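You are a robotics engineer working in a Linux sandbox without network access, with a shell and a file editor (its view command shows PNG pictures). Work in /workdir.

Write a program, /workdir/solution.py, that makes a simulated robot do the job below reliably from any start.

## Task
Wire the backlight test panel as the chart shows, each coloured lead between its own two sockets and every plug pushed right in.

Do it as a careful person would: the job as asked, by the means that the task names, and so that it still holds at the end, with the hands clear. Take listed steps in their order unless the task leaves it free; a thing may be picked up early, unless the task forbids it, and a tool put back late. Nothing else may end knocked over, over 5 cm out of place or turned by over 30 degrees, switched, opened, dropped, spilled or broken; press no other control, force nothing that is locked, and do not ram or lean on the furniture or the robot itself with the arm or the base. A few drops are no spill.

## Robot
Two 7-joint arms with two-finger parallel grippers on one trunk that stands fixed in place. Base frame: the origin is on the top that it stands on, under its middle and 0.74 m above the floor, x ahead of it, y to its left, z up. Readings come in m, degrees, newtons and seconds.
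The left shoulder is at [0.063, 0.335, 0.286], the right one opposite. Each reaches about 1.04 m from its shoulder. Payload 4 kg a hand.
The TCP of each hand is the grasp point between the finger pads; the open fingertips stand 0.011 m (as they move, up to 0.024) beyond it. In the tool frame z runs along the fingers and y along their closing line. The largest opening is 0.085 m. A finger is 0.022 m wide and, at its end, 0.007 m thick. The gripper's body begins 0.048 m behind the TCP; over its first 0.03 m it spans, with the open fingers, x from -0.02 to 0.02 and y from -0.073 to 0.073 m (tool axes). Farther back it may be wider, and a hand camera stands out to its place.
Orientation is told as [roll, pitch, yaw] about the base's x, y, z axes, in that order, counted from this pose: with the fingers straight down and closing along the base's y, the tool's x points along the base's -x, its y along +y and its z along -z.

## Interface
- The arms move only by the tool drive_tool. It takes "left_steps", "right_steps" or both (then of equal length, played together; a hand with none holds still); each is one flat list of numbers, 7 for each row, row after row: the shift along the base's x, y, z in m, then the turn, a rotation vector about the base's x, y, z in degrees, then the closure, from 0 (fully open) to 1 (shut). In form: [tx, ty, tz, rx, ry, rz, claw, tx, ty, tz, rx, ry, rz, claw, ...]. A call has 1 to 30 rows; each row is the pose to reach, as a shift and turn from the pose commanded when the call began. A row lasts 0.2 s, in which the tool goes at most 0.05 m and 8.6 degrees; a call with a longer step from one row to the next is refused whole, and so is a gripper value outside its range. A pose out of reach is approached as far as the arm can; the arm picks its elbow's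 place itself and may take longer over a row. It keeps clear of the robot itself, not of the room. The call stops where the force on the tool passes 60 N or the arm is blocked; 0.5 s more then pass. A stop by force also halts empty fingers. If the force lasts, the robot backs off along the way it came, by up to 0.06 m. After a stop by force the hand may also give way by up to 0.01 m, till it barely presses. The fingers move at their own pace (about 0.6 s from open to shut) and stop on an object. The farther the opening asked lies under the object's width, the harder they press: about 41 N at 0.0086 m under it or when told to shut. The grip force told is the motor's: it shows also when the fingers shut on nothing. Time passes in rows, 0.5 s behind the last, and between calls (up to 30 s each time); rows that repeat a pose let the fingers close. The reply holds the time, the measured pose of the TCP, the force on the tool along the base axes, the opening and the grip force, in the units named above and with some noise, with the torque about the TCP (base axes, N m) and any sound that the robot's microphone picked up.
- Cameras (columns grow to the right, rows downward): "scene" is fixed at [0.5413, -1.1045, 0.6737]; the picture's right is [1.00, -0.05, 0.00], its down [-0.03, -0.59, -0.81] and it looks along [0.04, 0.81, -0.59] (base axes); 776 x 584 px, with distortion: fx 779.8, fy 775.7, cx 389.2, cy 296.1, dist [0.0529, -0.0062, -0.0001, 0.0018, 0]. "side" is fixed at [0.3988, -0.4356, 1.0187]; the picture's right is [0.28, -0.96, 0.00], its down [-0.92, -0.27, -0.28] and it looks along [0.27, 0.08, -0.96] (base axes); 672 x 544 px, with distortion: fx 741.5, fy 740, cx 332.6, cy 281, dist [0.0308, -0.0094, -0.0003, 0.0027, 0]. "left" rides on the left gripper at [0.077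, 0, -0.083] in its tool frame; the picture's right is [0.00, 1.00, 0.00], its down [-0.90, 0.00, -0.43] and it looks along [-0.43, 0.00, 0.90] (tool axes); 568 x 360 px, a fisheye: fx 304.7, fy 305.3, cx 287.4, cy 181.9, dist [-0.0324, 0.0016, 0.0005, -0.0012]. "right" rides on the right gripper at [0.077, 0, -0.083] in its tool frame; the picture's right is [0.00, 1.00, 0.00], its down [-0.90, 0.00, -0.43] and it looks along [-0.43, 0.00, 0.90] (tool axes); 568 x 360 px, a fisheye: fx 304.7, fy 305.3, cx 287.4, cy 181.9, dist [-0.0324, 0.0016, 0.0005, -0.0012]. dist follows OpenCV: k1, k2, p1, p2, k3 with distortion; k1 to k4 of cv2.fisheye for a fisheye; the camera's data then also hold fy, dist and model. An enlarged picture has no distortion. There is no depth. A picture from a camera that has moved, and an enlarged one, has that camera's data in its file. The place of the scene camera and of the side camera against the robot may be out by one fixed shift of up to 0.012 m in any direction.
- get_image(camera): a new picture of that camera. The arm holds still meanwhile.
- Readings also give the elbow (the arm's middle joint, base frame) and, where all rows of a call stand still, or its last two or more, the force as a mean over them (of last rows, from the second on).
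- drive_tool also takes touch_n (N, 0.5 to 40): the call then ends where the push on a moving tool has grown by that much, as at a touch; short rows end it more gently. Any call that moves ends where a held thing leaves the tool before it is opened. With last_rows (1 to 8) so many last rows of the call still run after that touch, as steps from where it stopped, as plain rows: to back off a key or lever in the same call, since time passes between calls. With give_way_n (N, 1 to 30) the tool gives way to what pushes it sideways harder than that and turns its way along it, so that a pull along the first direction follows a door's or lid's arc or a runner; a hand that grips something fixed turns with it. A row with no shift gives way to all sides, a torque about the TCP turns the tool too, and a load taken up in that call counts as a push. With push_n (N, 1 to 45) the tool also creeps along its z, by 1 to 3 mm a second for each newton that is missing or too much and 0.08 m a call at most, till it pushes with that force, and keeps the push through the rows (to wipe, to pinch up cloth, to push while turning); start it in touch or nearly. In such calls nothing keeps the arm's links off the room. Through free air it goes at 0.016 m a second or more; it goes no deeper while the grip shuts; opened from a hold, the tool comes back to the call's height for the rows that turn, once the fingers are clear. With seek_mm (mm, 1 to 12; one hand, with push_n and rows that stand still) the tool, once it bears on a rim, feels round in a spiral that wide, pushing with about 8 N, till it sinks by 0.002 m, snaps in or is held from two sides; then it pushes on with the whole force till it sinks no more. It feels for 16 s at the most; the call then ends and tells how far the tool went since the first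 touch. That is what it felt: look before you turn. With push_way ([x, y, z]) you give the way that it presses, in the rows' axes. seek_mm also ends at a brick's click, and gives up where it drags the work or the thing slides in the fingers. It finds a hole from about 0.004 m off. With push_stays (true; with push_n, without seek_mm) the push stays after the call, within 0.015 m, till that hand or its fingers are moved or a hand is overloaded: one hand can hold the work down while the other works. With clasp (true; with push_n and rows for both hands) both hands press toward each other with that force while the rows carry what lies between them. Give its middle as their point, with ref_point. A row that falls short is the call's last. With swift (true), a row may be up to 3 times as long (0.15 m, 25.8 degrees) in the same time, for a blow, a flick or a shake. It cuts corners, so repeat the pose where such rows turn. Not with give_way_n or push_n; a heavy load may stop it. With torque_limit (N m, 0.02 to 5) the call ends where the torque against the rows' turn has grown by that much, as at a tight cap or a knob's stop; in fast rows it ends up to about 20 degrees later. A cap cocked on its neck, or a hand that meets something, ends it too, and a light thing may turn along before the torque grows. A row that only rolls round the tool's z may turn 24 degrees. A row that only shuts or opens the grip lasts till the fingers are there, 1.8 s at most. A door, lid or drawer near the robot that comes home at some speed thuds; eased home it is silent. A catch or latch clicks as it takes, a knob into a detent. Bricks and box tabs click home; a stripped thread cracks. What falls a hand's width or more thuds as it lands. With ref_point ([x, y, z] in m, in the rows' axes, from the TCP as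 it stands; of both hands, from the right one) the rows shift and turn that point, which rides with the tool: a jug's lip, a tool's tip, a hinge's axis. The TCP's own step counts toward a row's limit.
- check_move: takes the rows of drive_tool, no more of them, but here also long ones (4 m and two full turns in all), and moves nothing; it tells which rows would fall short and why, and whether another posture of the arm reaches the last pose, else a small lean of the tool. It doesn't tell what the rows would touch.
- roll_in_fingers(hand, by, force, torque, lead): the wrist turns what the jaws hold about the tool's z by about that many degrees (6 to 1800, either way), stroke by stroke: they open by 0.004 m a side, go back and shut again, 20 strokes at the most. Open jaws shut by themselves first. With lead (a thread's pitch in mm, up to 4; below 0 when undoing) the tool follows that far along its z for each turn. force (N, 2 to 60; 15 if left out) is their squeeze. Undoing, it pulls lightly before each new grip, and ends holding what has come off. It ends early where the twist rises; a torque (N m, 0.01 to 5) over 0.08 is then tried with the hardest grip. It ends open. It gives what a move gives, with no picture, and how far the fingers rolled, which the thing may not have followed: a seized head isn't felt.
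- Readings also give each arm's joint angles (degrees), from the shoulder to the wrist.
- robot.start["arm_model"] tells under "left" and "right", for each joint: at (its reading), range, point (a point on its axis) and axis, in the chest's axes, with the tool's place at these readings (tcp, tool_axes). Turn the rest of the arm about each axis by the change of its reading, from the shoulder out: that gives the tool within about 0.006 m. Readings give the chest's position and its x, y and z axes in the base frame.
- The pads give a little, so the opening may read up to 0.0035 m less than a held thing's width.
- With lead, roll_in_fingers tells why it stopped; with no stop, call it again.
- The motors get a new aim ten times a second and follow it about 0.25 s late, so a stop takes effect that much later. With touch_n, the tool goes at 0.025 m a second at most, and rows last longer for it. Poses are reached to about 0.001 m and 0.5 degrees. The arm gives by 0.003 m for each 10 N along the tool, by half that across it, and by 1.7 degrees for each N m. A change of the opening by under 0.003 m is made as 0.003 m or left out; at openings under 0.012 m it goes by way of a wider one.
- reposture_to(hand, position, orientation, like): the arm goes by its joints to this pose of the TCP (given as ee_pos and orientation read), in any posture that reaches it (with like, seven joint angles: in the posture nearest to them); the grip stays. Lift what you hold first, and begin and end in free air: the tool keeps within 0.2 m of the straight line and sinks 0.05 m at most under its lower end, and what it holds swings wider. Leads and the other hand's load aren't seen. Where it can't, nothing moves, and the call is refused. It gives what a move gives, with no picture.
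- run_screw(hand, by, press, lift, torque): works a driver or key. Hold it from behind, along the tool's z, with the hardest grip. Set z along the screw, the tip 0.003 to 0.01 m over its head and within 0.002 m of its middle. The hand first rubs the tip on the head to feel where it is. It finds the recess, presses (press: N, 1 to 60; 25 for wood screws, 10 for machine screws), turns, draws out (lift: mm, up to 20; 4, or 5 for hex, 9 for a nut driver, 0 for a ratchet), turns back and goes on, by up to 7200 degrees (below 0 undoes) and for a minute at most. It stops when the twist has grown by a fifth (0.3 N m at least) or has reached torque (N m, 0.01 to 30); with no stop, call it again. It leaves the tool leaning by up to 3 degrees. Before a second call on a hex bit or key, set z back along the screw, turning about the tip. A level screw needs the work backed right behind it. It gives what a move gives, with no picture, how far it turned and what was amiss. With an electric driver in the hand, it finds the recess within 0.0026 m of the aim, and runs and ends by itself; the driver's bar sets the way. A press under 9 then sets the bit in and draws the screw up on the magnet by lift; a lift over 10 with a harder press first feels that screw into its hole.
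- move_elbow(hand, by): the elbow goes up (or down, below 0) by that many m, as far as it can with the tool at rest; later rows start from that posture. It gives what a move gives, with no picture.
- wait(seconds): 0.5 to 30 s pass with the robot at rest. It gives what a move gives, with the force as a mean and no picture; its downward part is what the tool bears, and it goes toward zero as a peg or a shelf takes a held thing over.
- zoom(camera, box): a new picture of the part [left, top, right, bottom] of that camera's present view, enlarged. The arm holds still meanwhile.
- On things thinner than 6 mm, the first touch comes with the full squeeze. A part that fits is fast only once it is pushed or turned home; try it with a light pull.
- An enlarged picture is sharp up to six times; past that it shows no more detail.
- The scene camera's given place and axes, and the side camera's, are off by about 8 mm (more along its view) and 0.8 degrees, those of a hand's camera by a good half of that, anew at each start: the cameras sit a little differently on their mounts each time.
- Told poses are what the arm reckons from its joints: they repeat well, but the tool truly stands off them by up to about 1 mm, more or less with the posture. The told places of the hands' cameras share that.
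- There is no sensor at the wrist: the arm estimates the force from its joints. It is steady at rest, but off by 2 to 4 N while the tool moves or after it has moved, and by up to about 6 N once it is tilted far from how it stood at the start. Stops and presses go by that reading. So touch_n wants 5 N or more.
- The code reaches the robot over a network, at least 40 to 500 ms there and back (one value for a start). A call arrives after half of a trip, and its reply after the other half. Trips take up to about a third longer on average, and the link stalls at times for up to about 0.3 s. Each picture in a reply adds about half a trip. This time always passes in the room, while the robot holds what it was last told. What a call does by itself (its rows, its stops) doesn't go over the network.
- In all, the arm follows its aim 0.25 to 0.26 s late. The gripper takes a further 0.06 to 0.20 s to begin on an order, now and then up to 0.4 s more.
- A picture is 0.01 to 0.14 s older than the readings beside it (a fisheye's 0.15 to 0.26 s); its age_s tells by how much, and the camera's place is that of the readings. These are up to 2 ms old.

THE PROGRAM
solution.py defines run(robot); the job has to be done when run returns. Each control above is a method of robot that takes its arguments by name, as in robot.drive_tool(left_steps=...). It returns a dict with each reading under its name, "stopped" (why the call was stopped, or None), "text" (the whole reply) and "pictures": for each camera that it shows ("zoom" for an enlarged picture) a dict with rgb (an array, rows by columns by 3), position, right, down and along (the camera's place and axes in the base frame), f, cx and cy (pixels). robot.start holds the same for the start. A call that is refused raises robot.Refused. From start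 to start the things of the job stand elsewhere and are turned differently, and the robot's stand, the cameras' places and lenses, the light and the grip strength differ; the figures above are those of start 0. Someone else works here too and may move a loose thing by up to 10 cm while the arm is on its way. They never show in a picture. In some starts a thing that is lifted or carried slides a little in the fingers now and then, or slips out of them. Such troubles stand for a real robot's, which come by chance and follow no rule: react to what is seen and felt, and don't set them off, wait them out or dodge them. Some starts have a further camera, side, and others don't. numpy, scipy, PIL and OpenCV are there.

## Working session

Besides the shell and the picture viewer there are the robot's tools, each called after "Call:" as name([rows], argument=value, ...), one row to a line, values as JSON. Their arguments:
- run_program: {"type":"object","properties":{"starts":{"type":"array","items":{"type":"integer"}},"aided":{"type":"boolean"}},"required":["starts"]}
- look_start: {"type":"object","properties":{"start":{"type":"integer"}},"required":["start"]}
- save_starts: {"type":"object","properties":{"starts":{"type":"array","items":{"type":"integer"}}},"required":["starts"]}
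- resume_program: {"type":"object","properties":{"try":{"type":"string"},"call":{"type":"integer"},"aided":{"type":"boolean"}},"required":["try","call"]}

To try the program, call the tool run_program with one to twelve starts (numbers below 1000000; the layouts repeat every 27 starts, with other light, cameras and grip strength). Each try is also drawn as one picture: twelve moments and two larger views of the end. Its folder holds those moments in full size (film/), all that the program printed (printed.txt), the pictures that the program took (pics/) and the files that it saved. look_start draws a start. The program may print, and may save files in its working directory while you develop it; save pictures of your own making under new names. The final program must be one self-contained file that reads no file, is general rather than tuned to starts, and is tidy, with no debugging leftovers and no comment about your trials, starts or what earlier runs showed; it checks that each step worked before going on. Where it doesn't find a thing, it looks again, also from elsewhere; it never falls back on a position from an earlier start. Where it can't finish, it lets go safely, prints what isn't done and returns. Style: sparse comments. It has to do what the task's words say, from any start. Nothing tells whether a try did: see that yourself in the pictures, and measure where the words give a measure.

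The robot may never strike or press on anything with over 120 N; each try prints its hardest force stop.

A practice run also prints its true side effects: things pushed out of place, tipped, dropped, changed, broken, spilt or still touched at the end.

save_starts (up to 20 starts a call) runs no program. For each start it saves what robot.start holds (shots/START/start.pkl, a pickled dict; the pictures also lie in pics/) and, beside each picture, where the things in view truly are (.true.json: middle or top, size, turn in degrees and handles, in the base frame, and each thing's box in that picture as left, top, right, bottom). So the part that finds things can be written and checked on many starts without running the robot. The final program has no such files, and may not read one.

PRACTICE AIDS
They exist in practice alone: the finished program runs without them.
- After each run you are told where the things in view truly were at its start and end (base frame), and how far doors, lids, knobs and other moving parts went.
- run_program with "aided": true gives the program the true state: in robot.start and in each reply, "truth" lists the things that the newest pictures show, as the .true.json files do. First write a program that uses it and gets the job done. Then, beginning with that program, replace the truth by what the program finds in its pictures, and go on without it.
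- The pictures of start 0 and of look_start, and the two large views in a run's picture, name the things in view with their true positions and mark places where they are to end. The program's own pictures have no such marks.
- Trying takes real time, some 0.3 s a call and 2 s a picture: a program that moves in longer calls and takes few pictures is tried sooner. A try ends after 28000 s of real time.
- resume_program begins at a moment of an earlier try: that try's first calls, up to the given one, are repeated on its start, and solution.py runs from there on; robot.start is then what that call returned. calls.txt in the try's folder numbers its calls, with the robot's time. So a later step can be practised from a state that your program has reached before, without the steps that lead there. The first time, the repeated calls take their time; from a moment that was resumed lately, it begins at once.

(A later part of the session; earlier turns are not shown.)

```bash
cd /workdir && ls && ls dev && wc -l src.py
```

```text
dev
out
pics
runs
shots
solution.py
src.py
start0
_x.py
base.py
calls.py
e1.py
e2.py
e3.py
e31.py
e32.py
e33.py
e34.py
e35.py
e4.py
e5.py
e6.py
e7.py
e_.py
ed.py
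g1.py
g2.py
g3.py
h1.py
h2.py
h3.py
h4.py
h5.py
h6.py
h7.py
h_.py
lib.py
mk.sh
mont.py
o.sh
r.sh
rep.py
res.py
sh2.py
show.py
src_v1.py
src_v2.py
src_v3.py
src_v4.py
src_v5.py
src_v6.py
src_v7.py
summ.py
t1.py
t10.py
t11.py
t12.py
t13.py
t14.py
t15.py
t16.py
t17.py
t18.py
t19.py
t2.py
t20.py
t3.py
t30.py
t31.py
t32.py
t33.py
t34.py
t35.py
t36.py
t37.py
t38.py
t4.py
t5.py
t6.py
tail.py
tr.py
x1.py
1383 src.py
```

```bash
cd /workdir && sed -n 1,520p src.py
```

```text
"""Wires the backlight test panel as its chart shows.

The right hand's camera is calibrated on the sockets, reads the chart and finds the plugs.
Each plug is gripped at a slant where it lies, turned upright and pushed in from the front.
"""
import itertools
from contextlib import contextmanager, suppress

import cv2
import numpy as np
from scipy import ndimage
from scipy.optimize import least_squares
from scipy.spatial.transform import Rotation

X, Y, UP = np.eye(3)
FINGERS_DOWN = np.diag([-1.0, 1.0, -1.0])
FULL_OPENING = 0.085
FINGER_TIP, OPEN_FINGER_TIP, FINGER_HALF = 0.024, 0.011, 0.011
WRIST_BACK, WRIST_REACH = 0.31, (0.26, 0.715)
ARM_GIVE, MOST_GIVE, CLASP = 0.0007, 0.027, 36

# Panel frame: origin on the table under the middle of the socket row, x along it, y to the back.
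MODULE_X = (-0.15, -0.05, 0.05, 0.15)
MODULE_RGB = np.array([(65, 65, 67), (144, 143, 141), (244, 235, 201), (70, 115, 167)], float)
SOCKET_X = [middle + side for middle in MODULE_X for side in (-0.022, 0.022)]
SOCKET_NAMES = [f"{name} {pole}" for name in ("SUPPLY", "BALLAST", "METER", "STRIP") for pole in "+-"]
PANEL_TOP, COLLAR = 0.042, 0.0078
RED_MARKS = [(x, 0, PANEL_TOP) for x in SOCKET_X[::2]] + [(x, 0.062, PANEL_TOP) for x in (-0.173, -0.155)]
BOARD = ((-0.205, -0.032, 0.0), (0.205, 0.092, 0.016))
BOARD_SHADOW = ((-0.227, -0.041, 0.0), (0.227, 0.092, 0.016))
FRONT_FOOT = np.array([0.185, -0.012, 0.0])
REAR_FEET = [(-0.185, 0.072, 0.0), (0.185, 0.072, 0.0)]
MODULES = ((-0.194, -0.022, 0.0), (0.194, 0.082, PANEL_TOP))
FITTINGS = ((-0.14, 0.045, 0.0), (-0.015, 0.075, 0.06))
BEHIND = ((-0.33, 0.11, 0.0), (0.33, 0.4, 0.27))

# Plug frame: origin where the pin leaves the body, z along the pin.
PIN, BODY, BOOT, BODY_HALF = 0.0165, 0.030, 0.0105, 0.006
GRIP_BACK = 0.0265
LEAD_SPAN = 0.24

HUES = {"red": (-18, 14, 0.45), "yellow": (40, 64, 0.5),
        "green": (105, 160, 0.33), "blue": (219, 240, 0.42)}


class Setback(Exception):
    """A step did not work; the job may go on after a new look."""


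class OutOfReach(Setback):
    """The arm does not get to a pose."""


# ---------------------------------------------------------------- geometry

def unit(v):
    return np.asarray(v, float) / np.linalg.norm(v)


def turn(axis, degrees):
    return Rotation.from_rotvec(np.asarray(axis) * degrees, degrees=True).as_matrix()


def axes(z, x):
    """Rotation whose z is as given and whose x is as near as can be to the given one."""
    z = unit(z)
    x = unit(x - (x @ z) * z)
    return np.column_stack([x, np.cross(z, x), z])


def lattice(low, high, step):
    ticks = [np.linspace(a, b, int(np.ceil((b - a) / step - 1e-6)) + 1) for a, b in zip(low, high)]
    return np.stack(np.meshgrid(*ticks, indexing="ij"), -1)


def gap_to_box(points, box):
    return np.maximum(np.subtract(box[0], points), np.subtract(points, box[1])).max(-1)


class Pose:
    def __init__(self, p=(0, 0, 0), R=np.eye(3)):
        self.p, self.R = np.array(p, float), R
        self.x, self.y, self.z = R.T

    def __matmul__(self, other):
        return Pose(self(other.p), self.R @ other.R)

    def __call__(self, points):
        return np.asarray(points) @ self.R.T + self.p

    def local(self, points):
        return (np.asarray(points) - self.p) @ self.R

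    def inverse(self):
        return Pose(-self.p @ self.R, self.R.T)

    def shifted(self, by):
        return Pose(self.p + by, self.R)

    def nudged(self, six):
        return self @ Pose(six[:3], cv2.Rodrigues(np.array(six[3:6], float))[0])


def flat_pose(x, y, degrees):
    return Pose((x, y, 0), turn(UP, degrees))


def heading(pose):
    return np.degrees(np.arctan2(pose.x[1], pose.x[0]))


def middle_of(plug):
    return plug((0, 0, -BODY / 2))


def steps(start, goal, shift, degrees, long_way=False):
    """Poses along a straight line; the tool swings the shortest way and rolls either way round."""
    normal = np.cross(start.z, goal.z) + 1e-12
    swing = np.degrees(np.arctan2(np.linalg.norm(normal), start.z @ goal.z))
    rest = (turn(unit(normal), swing) @ start.R).T @ goal.R
    roll = np.degrees(np.arctan2(rest[1, 0], rest[0, 0]))
    if long_way:
        roll -= np.copysign(360, roll)
    count = max(np.linalg.norm(goal.p - start.p) / shift, np.hypot(swing, roll) / degrees, 1)
    return [Pose(start.p + t * (goal.p - start.p),
                 turn(unit(normal), t * swing) @ start.R @ turn(UP, t * roll))
            for t in np.linspace(0, 1, int(np.ceil(count)) + 1)[1:]]


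def grip_pose(slant, depth):
    """The tool in the plug's frame: slant to the pin, lowest finger corner depth past its axis."""
    R = axes(turn(Y, -slant) @ UP, -UP)
    return Pose((-depth, 0, -GRIP_BACK) - R @ (FINGER_HALF, 0, FINGER_TIP), R)


USUAL_HOLD = grip_pose(68, 0.0045).inverse()


def squared(held):
    """A plug's pose in the tool's frame once the pads have centred it and turned it flat."""
    return Pose(held.p * (1, 0, 1), axes(held.z * (1, 0, 1), -UP))


def raised(tool, by):
    return tool.shifted(by * unit(UP - tool.z))


def hand_points(opening):
    """Points that fill the gripper, its camera and the wrist, in the tool's frame."""
    pad = opening / 2
    boxes = [((-0.011, pad, -0.014), (0.011, pad + 0.007, FINGER_TIP), 0.007),
             ((-0.008, pad, -0.018), (0.008, pad + 0.013, 0.014), 0.013),
             ((-0.014, pad, -0.04), (0.014, pad + 0.032, -0.02), 0.016),
             ((-0.02, 0, -0.09), (0.02, 0.068, -0.055), 0.024),
             ((-0.056, 0, -0.125), (0.1, 0.016, -0.086), 0.02),
             ((-0.04, 0, -0.18), (0.085, 0.045, -0.125), 0.03)]
    half = np.vstack([lattice(*box).reshape(-1, 3) for box in boxes])
    return np.vstack([half, half * (1, -1, 1)])


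# ---------------------------------------------------------------- pictures

class View:
    def __init__(self, picture, mount_error=np.zeros(6), white=np.ones(3)):
        self.data, self.white = picture, white
        self.rgb = np.asarray(picture["rgb"], np.float32)
        told_axes = np.column_stack([picture[key] for key in ("right", "down", "along")])
        self.told = Pose(picture["position"], Rotation.from_matrix(told_axes).as_matrix())
        self.pose = self.told.nudged(mount_error)
        self.f = picture["f"]
        self.centre = np.array([picture["cx"], picture["cy"]])
        self._masks, self._edges = {}, {}

    def image_of(self, local):
        xy = local[..., :2] / np.maximum(local[..., 2:], 1e-3)
        r = np.linalg.norm(xy, axis=-1, keepdims=True) + 1e-12
        if "dist" in self.data:
            k1, k2 = self.data["dist"][:2]
            t = np.arctan(r) if self.data.get("model") == "fisheye" else np.minimum(r, 1.5)
            xy = xy * t * (1 + k1 * t ** 2 + k2 * t ** 4) / r
        return self.centre + xy * (self.f, self.data.get("fy", self.f))

    def project(self, points):
        return self.image_of(self.pose.local(points))

    def shows(self, point):
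        pixel = self.project(point)
        return np.all((pixel > 0) & (pixel < self.rgb.shape[1::-1]))

    def ray(self, pixel):
        return unit(self.pose.R @ np.append((pixel - self.centre) / self.f, 1))

    def at_height(self, pixel, z):
        ray = self.ray(pixel)
        return self.pose.p + ray * (z - self.pose.p[2]) / ray[2]

    def pixel_size(self, point):
        return self.pose.local(point)[2] / self.f

    def sample(self, points, image=None):
        """The picture's values at a two-dimensional array of points."""
        pixels = self.project(points).astype(np.float32)
        return cv2.remap(self.rgb if image is None else image, pixels, None, cv2.INTER_LINEAR)

    def mask(self, colour):
        if not self._masks:
            smooth = cv2.GaussianBlur(self.rgb / np.float32(255 * self.white), (0, 0), 0.7)
            hue, saturation, value = cv2.split(cv2.cvtColor(smooth, cv2.COLOR_RGB2HSV))
            for name, (low, high, least) in HUES.items():
                found = ((hue - low) % 360 < high - low) & (saturation > least) & (value > 0.13)
                self._masks[name] = cv2.medianBlur(found.astype(np.uint8), 3)
        return self._masks[colour]

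    def other_leads(self, colour):
        return cv2.dilate(sum(self.mask(name) for name in HUES if name != colour), np.ones((5, 5)))

    def edge_distance(self, colour, near):
        """Pixels to the colour's outline, negative inside; glints and crossing cords are bridged."""
        if colour not in self._edges:
            size = int(0.007 / self.pixel_size(near)) | 1
            closed = cv2.morphologyEx(self.mask(colour), cv2.MORPH_CLOSE, np.ones((size, size)))
            mask = self.mask(colour) | (closed & self.other_leads(colour))
            gaps, _ = ndimage.label(1 - mask)
            mask[~np.isin(gaps, gaps[cv2.distanceTransform(1 - mask, cv2.DIST_L2, 3) > size / 6])] = 1
            outside, inside = (cv2.distanceTransform(m, cv2.DIST_L2, 5) for m in (1 - mask, mask))
            signed = np.clip(outside - inside + mask - 0.5, -500, 500)
            self._edges[colour] = cv2.GaussianBlur(signed, (0, 0), 1)
        return self._edges[colour]


def find_panel(view):
    """The likeliest rough pose of the panel in a picture, and how well it matches."""
    step = 0.004
    patch = lattice((-0.192, -0.02, PANEL_TOP), (0.192, 0.08, PANEL_TOP), step)[:, :, 0]
    x, y = patch[..., 0], patch[..., 1]
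    looks = np.full(patch.shape, 70, np.float32)
    for middle, rgb in zip(MODULE_X, MODULE_RGB):
        looks[abs(x - middle) < 0.044] = rgb
        looks[np.hypot(x - middle + 0.022, y) < 0.0075] = (200, 60, 55)
        looks[np.hypot(x - middle - 0.022, y) < 0.0075] = 65
    looks[(abs(y - 0.06) < 0.009) & ((x > 0.107) | (abs(x + 0.05) < 0.03))] = 235
    looks = cv2.GaussianBlur(looks, (0, 0), 0.8)

    def match(about, reach):
        area = about(lattice((-reach, -reach, PANEL_TOP), (reach, reach, PANEL_TOP), step)[:, :, 0])
        seen = view.sample(area)
        scores = cv2.matchTemplate(vivid(seen), vivid(looks), cv2.TM_CCOEFF_NORMED)
        i, j = np.unravel_index(scores.argmax(), scores.shape)
        return scores[i, j], Pose(area[i, j] - about.R @ patch[0, 0], about.R)

    def vivid(rgb):
        return rgb - 0.65 * rgb.mean(-1, keepdims=True)

    def best(matches):
        return max(matches, key=lambda found: found[0])

    _, pose = best(match(flat_pose(0.55, -0.25, angle), 0.6) for angle in range(-180, 1, 8))
    return best(match(flat_pose(*pose.p[:2], heading(pose) + more), 0.24) for more in range(-6, 7))


def find_socket(view, panel, index, reach):
    """The middle of an empty socket, by its silver ring, within reach of where it should be."""
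    step, half = 0.00025, 20
    spot = np.array([SOCKET_X[index], 0, PANEL_TOP])
    radius = step * np.hypot(*np.mgrid[-half:half + 1, -half:half + 1])
    looks = np.where(abs(radius - 0.0027) < 0.0004, 200, 60).astype(np.float32)
    looks = cv2.GaussianBlur(looks, (0, 0), max(0.8 * view.pixel_size(panel(spot)) / step, 1))
    margin = np.array([1, 1, 0]) * (reach + half * step)
    area = panel(lattice(spot - margin, spot + margin, step)[:, :, 0])
    seen = cv2.GaussianBlur(view.sample(area)[..., 1], (0, 0), 0.7)
    scores = cv2.matchTemplate(seen, looks, cv2.TM_CCOEFF_NORMED)
    i, j = np.unravel_index(scores.argmax(), scores.shape)
    return area[i + half, j + half] if scores[i, j] > 0.68 else None


def find_collar(view, panel, index, reach):
    """The middle of a socket with a plug in it, by the bright rim that shows round the plug."""
    rays = np.array([turn(UP, side + angle) @ -Y for side in (-90, 0, 90) for angle in range(-24, 25, 4)])
    spot = np.array([SOCKET_X[index], 0, PANEL_TOP])
    margin = (reach, reach, 0)
    places = lattice(spot - margin, spot + margin, 0.0002).reshape(-1, 1, 3)
    band = max(0.0008, 2 * view.pixel_size(panel(spot)))
    rim, inner = (view.sample(panel(places + r * rays))[..., 1] for r in (COLLAR, COLLAR - band))
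    hidden = view.sample(panel(places + COLLAR * rays), view.other_leads("red")) > 0
    scores = np.where(hidden, 0.1, np.clip(np.log((rim + 10) / (inner + 10)), -0.5, 0.5)).mean(1)
    scores -= 0.1 * np.sum((places[:, 0] - spot) ** 2, axis=1) / reach ** 2
    if scores.max() < 0.23:
        return None
    best = places[scores.argmax(), 0]
    good = places[scores > scores.max() - 0.03, 0]
    return panel(good[np.linalg.norm(good - best, axis=1) < 0.0015].mean(0))


def socket_sightings(views, panel, reach, filled=()):
    found = [(view, k, (find_collar if k in filled else find_socket)(view, panel, k, reach))
             for view in views for k in range(8) if view.shows(panel((SOCKET_X[k], 0, PANEL_TOP)))]
    return [sighting for sighting in found if sighting[2] is not None]


def fit_panel(panel, sightings):
    """The panel's pose by its sockets, or None unless four of them agree."""
    if len(sightings) < 4:
        return None
    spots = np.array([(SOCKET_X[k], 0, PANEL_TOP) for _, k, _ in sightings])
    seen = np.array([point for _, _, point in sightings])

    def moved(v):
        return panel @ flat_pose(v[0] / 1000, v[1] / 1000, v[2])

    def misfit(v):
        return np.append(1000 * (moved(v)(spots) - seen), v * (0.02, 0.02, 0.1))

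    pose = moved(least_squares(misfit, np.zeros(3), loss="soft_l1", f_scale=0.5).x)
    agree = np.linalg.norm(pose(spots) - seen, axis=1) < 0.002
    return pose if len(set(spots[agree, 0])) >= 4 else None


def calibrate(panel, sightings):
    """The hand camera's error on its mount, the panel's pose, and the misfit left in mm."""
    pixels = [view.project(point) for view, _, point in sightings]

    def unpack(v):
        return v[:6] / 1000, panel @ flat_pose(v[6] / 1000, v[7] / 1000, v[8])

    def misfit(v):
        error, pose = unpack(v)
        out = [v[:6] * np.repeat([0.05, 0.03], 3)]
        for (view, k, point), pixel in zip(sightings, pixels):
            local = view.told.nudged(error).local(pose((SOCKET_X[k], 0, PANEL_TOP)))
            out.append((view.image_of(local) - pixel) * view.pixel_size(point) * 1000)
        return np.concatenate(out)

    fit = least_squares(misfit, np.zeros(9), loss="soft_l1", f_scale=0.4)
    return (*unpack(fit.x), np.percentile(abs(fit.fun), 75))


def thick_parts(view, colour, near, radius):
    """The two end pixels of each patch of the colour that a disc of this radius fits into."""
    cores = view.edge_distance(colour, near) < -radius / view.pixel_size(near)
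    labels, count = ndimage.label(cores, np.ones((3, 3)))
    for label in range(1, count + 1):
        pixels = np.argwhere(labels == label)[:, ::-1]
        if len(pixels) > 3:
            middle = pixels.mean(0)
            way = np.linalg.eigh(np.cov(pixels.T))[1][:, 1]
            along = (pixels - middle) @ way
            yield np.array([middle + along.min() * way, middle + along.max() * way])


def read_chart(view, near):
    """The colour that the chart shows at each socket, or None."""
    size = view.pixel_size(near)
    dots = [(ends.mean(0), colour) for colour in HUES
            for ends in thick_parts(view, colour, near, 0.0038)
            if np.linalg.norm(ends[1] - ends[0]) * size < 0.016]
    dots.sort(key=lambda dot: dot[0][0])
    for (first, _), (last, _) in itertools.combinations(dots, 2):
        across = unit(last - first)[::-1] * (1, -1)
        row = [dot for dot in dots if abs((dot[0] - first) @ across) * size < 0.004]
        if sorted(colour for _, colour in row) != sorted(2 * list(HUES)):
            continue
        pixels = np.array([pixel for pixel, _ in row])
        gaps = np.linalg.norm(np.diff(pixels, axis=0), axis=1)
        if gaps.max() > 2 * gaps.min():
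            continue
        between = ((pixels[0::2] + pixels[1::2]) / 2).astype(int)
        boxes = cv2.blur(view.rgb, (5, 5))[between[:, 1], between[:, 0]] / view.white
        boxes *= MODULE_RGB.mean() / boxes.mean()
        order = min(itertools.permutations(range(4)),
                    key=lambda picks: np.linalg.norm(boxes[list(picks)] - MODULE_RGB))
        return [row[2 * box + side][1] for box in order for side in (0, 1)]
    return None


def plug_shape():
    """Surface points of the plug's two convex parts: the rounded body and the boot."""
    rounding = 0.0017
    ball = np.array([unit(v) for v in itertools.product((-1, 0, 1), repeat=3) if any(v)])
    flat = BODY_HALF - rounding
    corners = itertools.product((-flat, flat), (-flat, flat), (-rounding, rounding - BODY))
    ring = np.array([turn(UP, angle) @ X for angle in range(0, 360, 20)])
    return (np.vstack([corner + rounding * ball for corner in corners]),
            np.vstack([0.004 * ring - BODY * UP, 0.0024 * ring - (BODY + BOOT) * UP]))


PLUG_SHAPE = plug_shape()


def plug_outline(view, plug):
    """Evenly spread points of the plug, in its frame, that lie on its outline in the view."""
    size = view.pixel_size(plug.p)
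    rims, hulls = [], []
    for part in PLUG_SHAPE:
        pixels = view.project(plug(part)).astype(np.float32)
        loop = cv2.convexHull(pixels, returnPoints=False).ravel()
        hulls.append(pixels[loop])
        loop = np.append(loop, loop[0])
        run = np.append(0, np.linalg.norm(np.diff(pixels[loop], axis=0), axis=1).cumsum())
        ticks = np.arange(0, run[-1], 0.001 / size)
        rims.append(np.column_stack([np.interp(ticks, run, c) for c in part[loop].T]))
    return np.array([point for rim, other in zip(rims, hulls[::-1])
                     for point, pixel in zip(rim, view.project(plug(rim)))
                     if point[2] > 0.0005 - BODY - BOOT
                     and cv2.pointPolygonTest(other, tuple(pixel), False) < 0])


def fit_plug(views, colour, guess, slack, trusted=None):
    """Fits the plug's outline to the views. Slack is in mm and degrees, along and about its axes.

    Gives the pose and the share of the outline that the pictures bear out.
    """
    scale = np.multiply(slack, np.repeat([0.001, np.pi / 180], 3))
    to_middle = Pose(-UP * BODY / 2)

    def posed(v):
        return (guess @ to_middle).nudged(v * scale) @ to_middle.inverse()

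    def off_edge(v):
        plug = posed(v)
        return np.concatenate([
            1000 * view.pixel_size(guess.p) * ndimage.map_coordinates(
                view.edge_distance(colour, guess.p), view.project(plug(rim)).T[::-1],
                output=float, order=1, mode="nearest")
            for view, rim in zip(views, rims)])

    def in_sight(v, off):
        crossed = [view.sample(posed(v)(rim)[None], view.other_leads(colour))[0]
                   for view, rim in zip(views, rims)]
        return (np.concatenate(crossed) == 0) | (off < 0.5)

    v = np.zeros(6)
    for softness in (4, 2, 1, 0.5, 0.3):
        rims = [plug_outline(view, posed(v)) for view in views]
        if trusted:
            rims = [rim[trusted(rim)] for rim in rims]
        if min(map(len, rims)) < 5:
            return guess, 0.0
        for _ in range(4):
            off = off_edge(v)
            slopes = np.column_stack([(off_edge(v + 0.01 * e) - off) / 0.01 for e in np.eye(6)])
            weighted = slopes.T * in_sight(v, off) / (1 + (off / softness) ** 2)
            change = np.linalg.solve(weighted @ slopes + 0.3 * np.eye(6), weighted @ off + 0.3 * v)
            v -= change / max(1, abs(change).max())
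    off = off_edge(v)
    on_edge = abs(off) < 0.45 + 700 * views[0].pixel_size(guess.p)
    return posed(v), on_edge.mean() / max(0.7, np.mean(on_edge | in_sight(v, off)))


def plug_along(middle, way):
    return Pose(middle + unit(way) * BODY / 2, axes(way, UP + 1e-3 * X))


def clear_of_pads(rim):
    return (abs(rim[:, 1]) < 0.005) | (rim[:, 2] < 0.003 - BODY)


def clear_of_collar(rim):
    return rim[:, 2] < -0.008


def best_fit(views, colour, guesses, slack, trusted=None):
    fits = [fit_plug(views, colour, guess, slack, trusted) for guess in guesses]
    return max(fits, key=lambda fit: fit[1], default=(None, 0))


def spot_plugs(views, colour, near):
    """Rough poses of what may be plugs of a colour lying on the table, and how well each fits."""
    fits = []
    for view in views:
        for ends in thick_parts(view, colour, near, 0.0042):
            a, b = (view.at_height(pixel, BODY_HALF) for pixel in ends)
            if np.linalg.norm(b - a) < 0.05:
                guesses = [plug_along((a + b) / 2, way) for way in (b - a, a - b)]
                fits.append(best_fit([view], colour, guesses, (4, 6, 6, 20, 10, 20)))
    plugs = []
    for plug, share in sorted(fits, key=lambda fit: -fit[1]):
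        if all(np.linalg.norm(middle_of(plug) - middle_of(other)) > 0.011 for other, _ in plugs):
            plugs.append((plug, share))
    return plugs


def standing_plug(view, colour, socket, facing):
    """The pose of the plug that stands in a socket, or None."""
    guesses = [Pose(socket + above * UP, axes(-UP, turn(UP, twist) @ facing))
               for above in (0, 0.005, 0.011) for twist in (0, -30, 30)]
    plug, share = best_fit([view], colour, guesses, (0.1, 0.05, 5, 0.5, 0.2, 15),
                           clear_of_collar if colour == "red" else None)
    return plug if share > 0.6 and plug.p[2] - socket[2] < PIN - 0.002 else None


def crossing(views, pixels):
    """The point nearest to the rays through the pixels, and how far it misses them."""
    rays = [view.ray(pixel) for view, pixel in zip(views, pixels)]
    across = [np.eye(3) - np.outer(ray, ray) for ray in rays]
    point = np.linalg.solve(sum(across), sum(a @ view.pose.p for a, view in zip(across, views)))
    return point, np.linalg.norm(across[0] @ (point - views[0].pose.p))


def locate_plug(views, colour, near):
    """The full pose of the plug that two views show nearest to a place, or None."""
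    found = []
    parts = [list(thick_parts(view, colour, near, 0.0045)) for view in views]
    for first, second in itertools.product(*parts):
        middle, miss = crossing(views, [first.mean(0), second.mean(0)])
        if miss > 0.005 or not -0.02 < middle[2] < 0.12:
            continue
        guesses = []
        for ends in (second, second[::-1]):
            a, b = (crossing(views, pair)[0] for pair in zip(first, ends))
            guesses += [plug_along(middle, way) @ Pose(R=turn(UP, roll))
                        for way in (b - a, a - b) for roll in (-20, 20)]
        plug, share = best_fit(views, colour, guesses, (6, 6, 6, 20, 20, 30))
        if share > 0.62:
            found.append(plug)
    return min(found, key=lambda plug: np.linalg.norm(middle_of(plug) - near), default=None)


def clutter_near(views, colour, plug):
    """Points round a plug that may be taken up by cords or other plugs."""
    middle = middle_of(plug)
```

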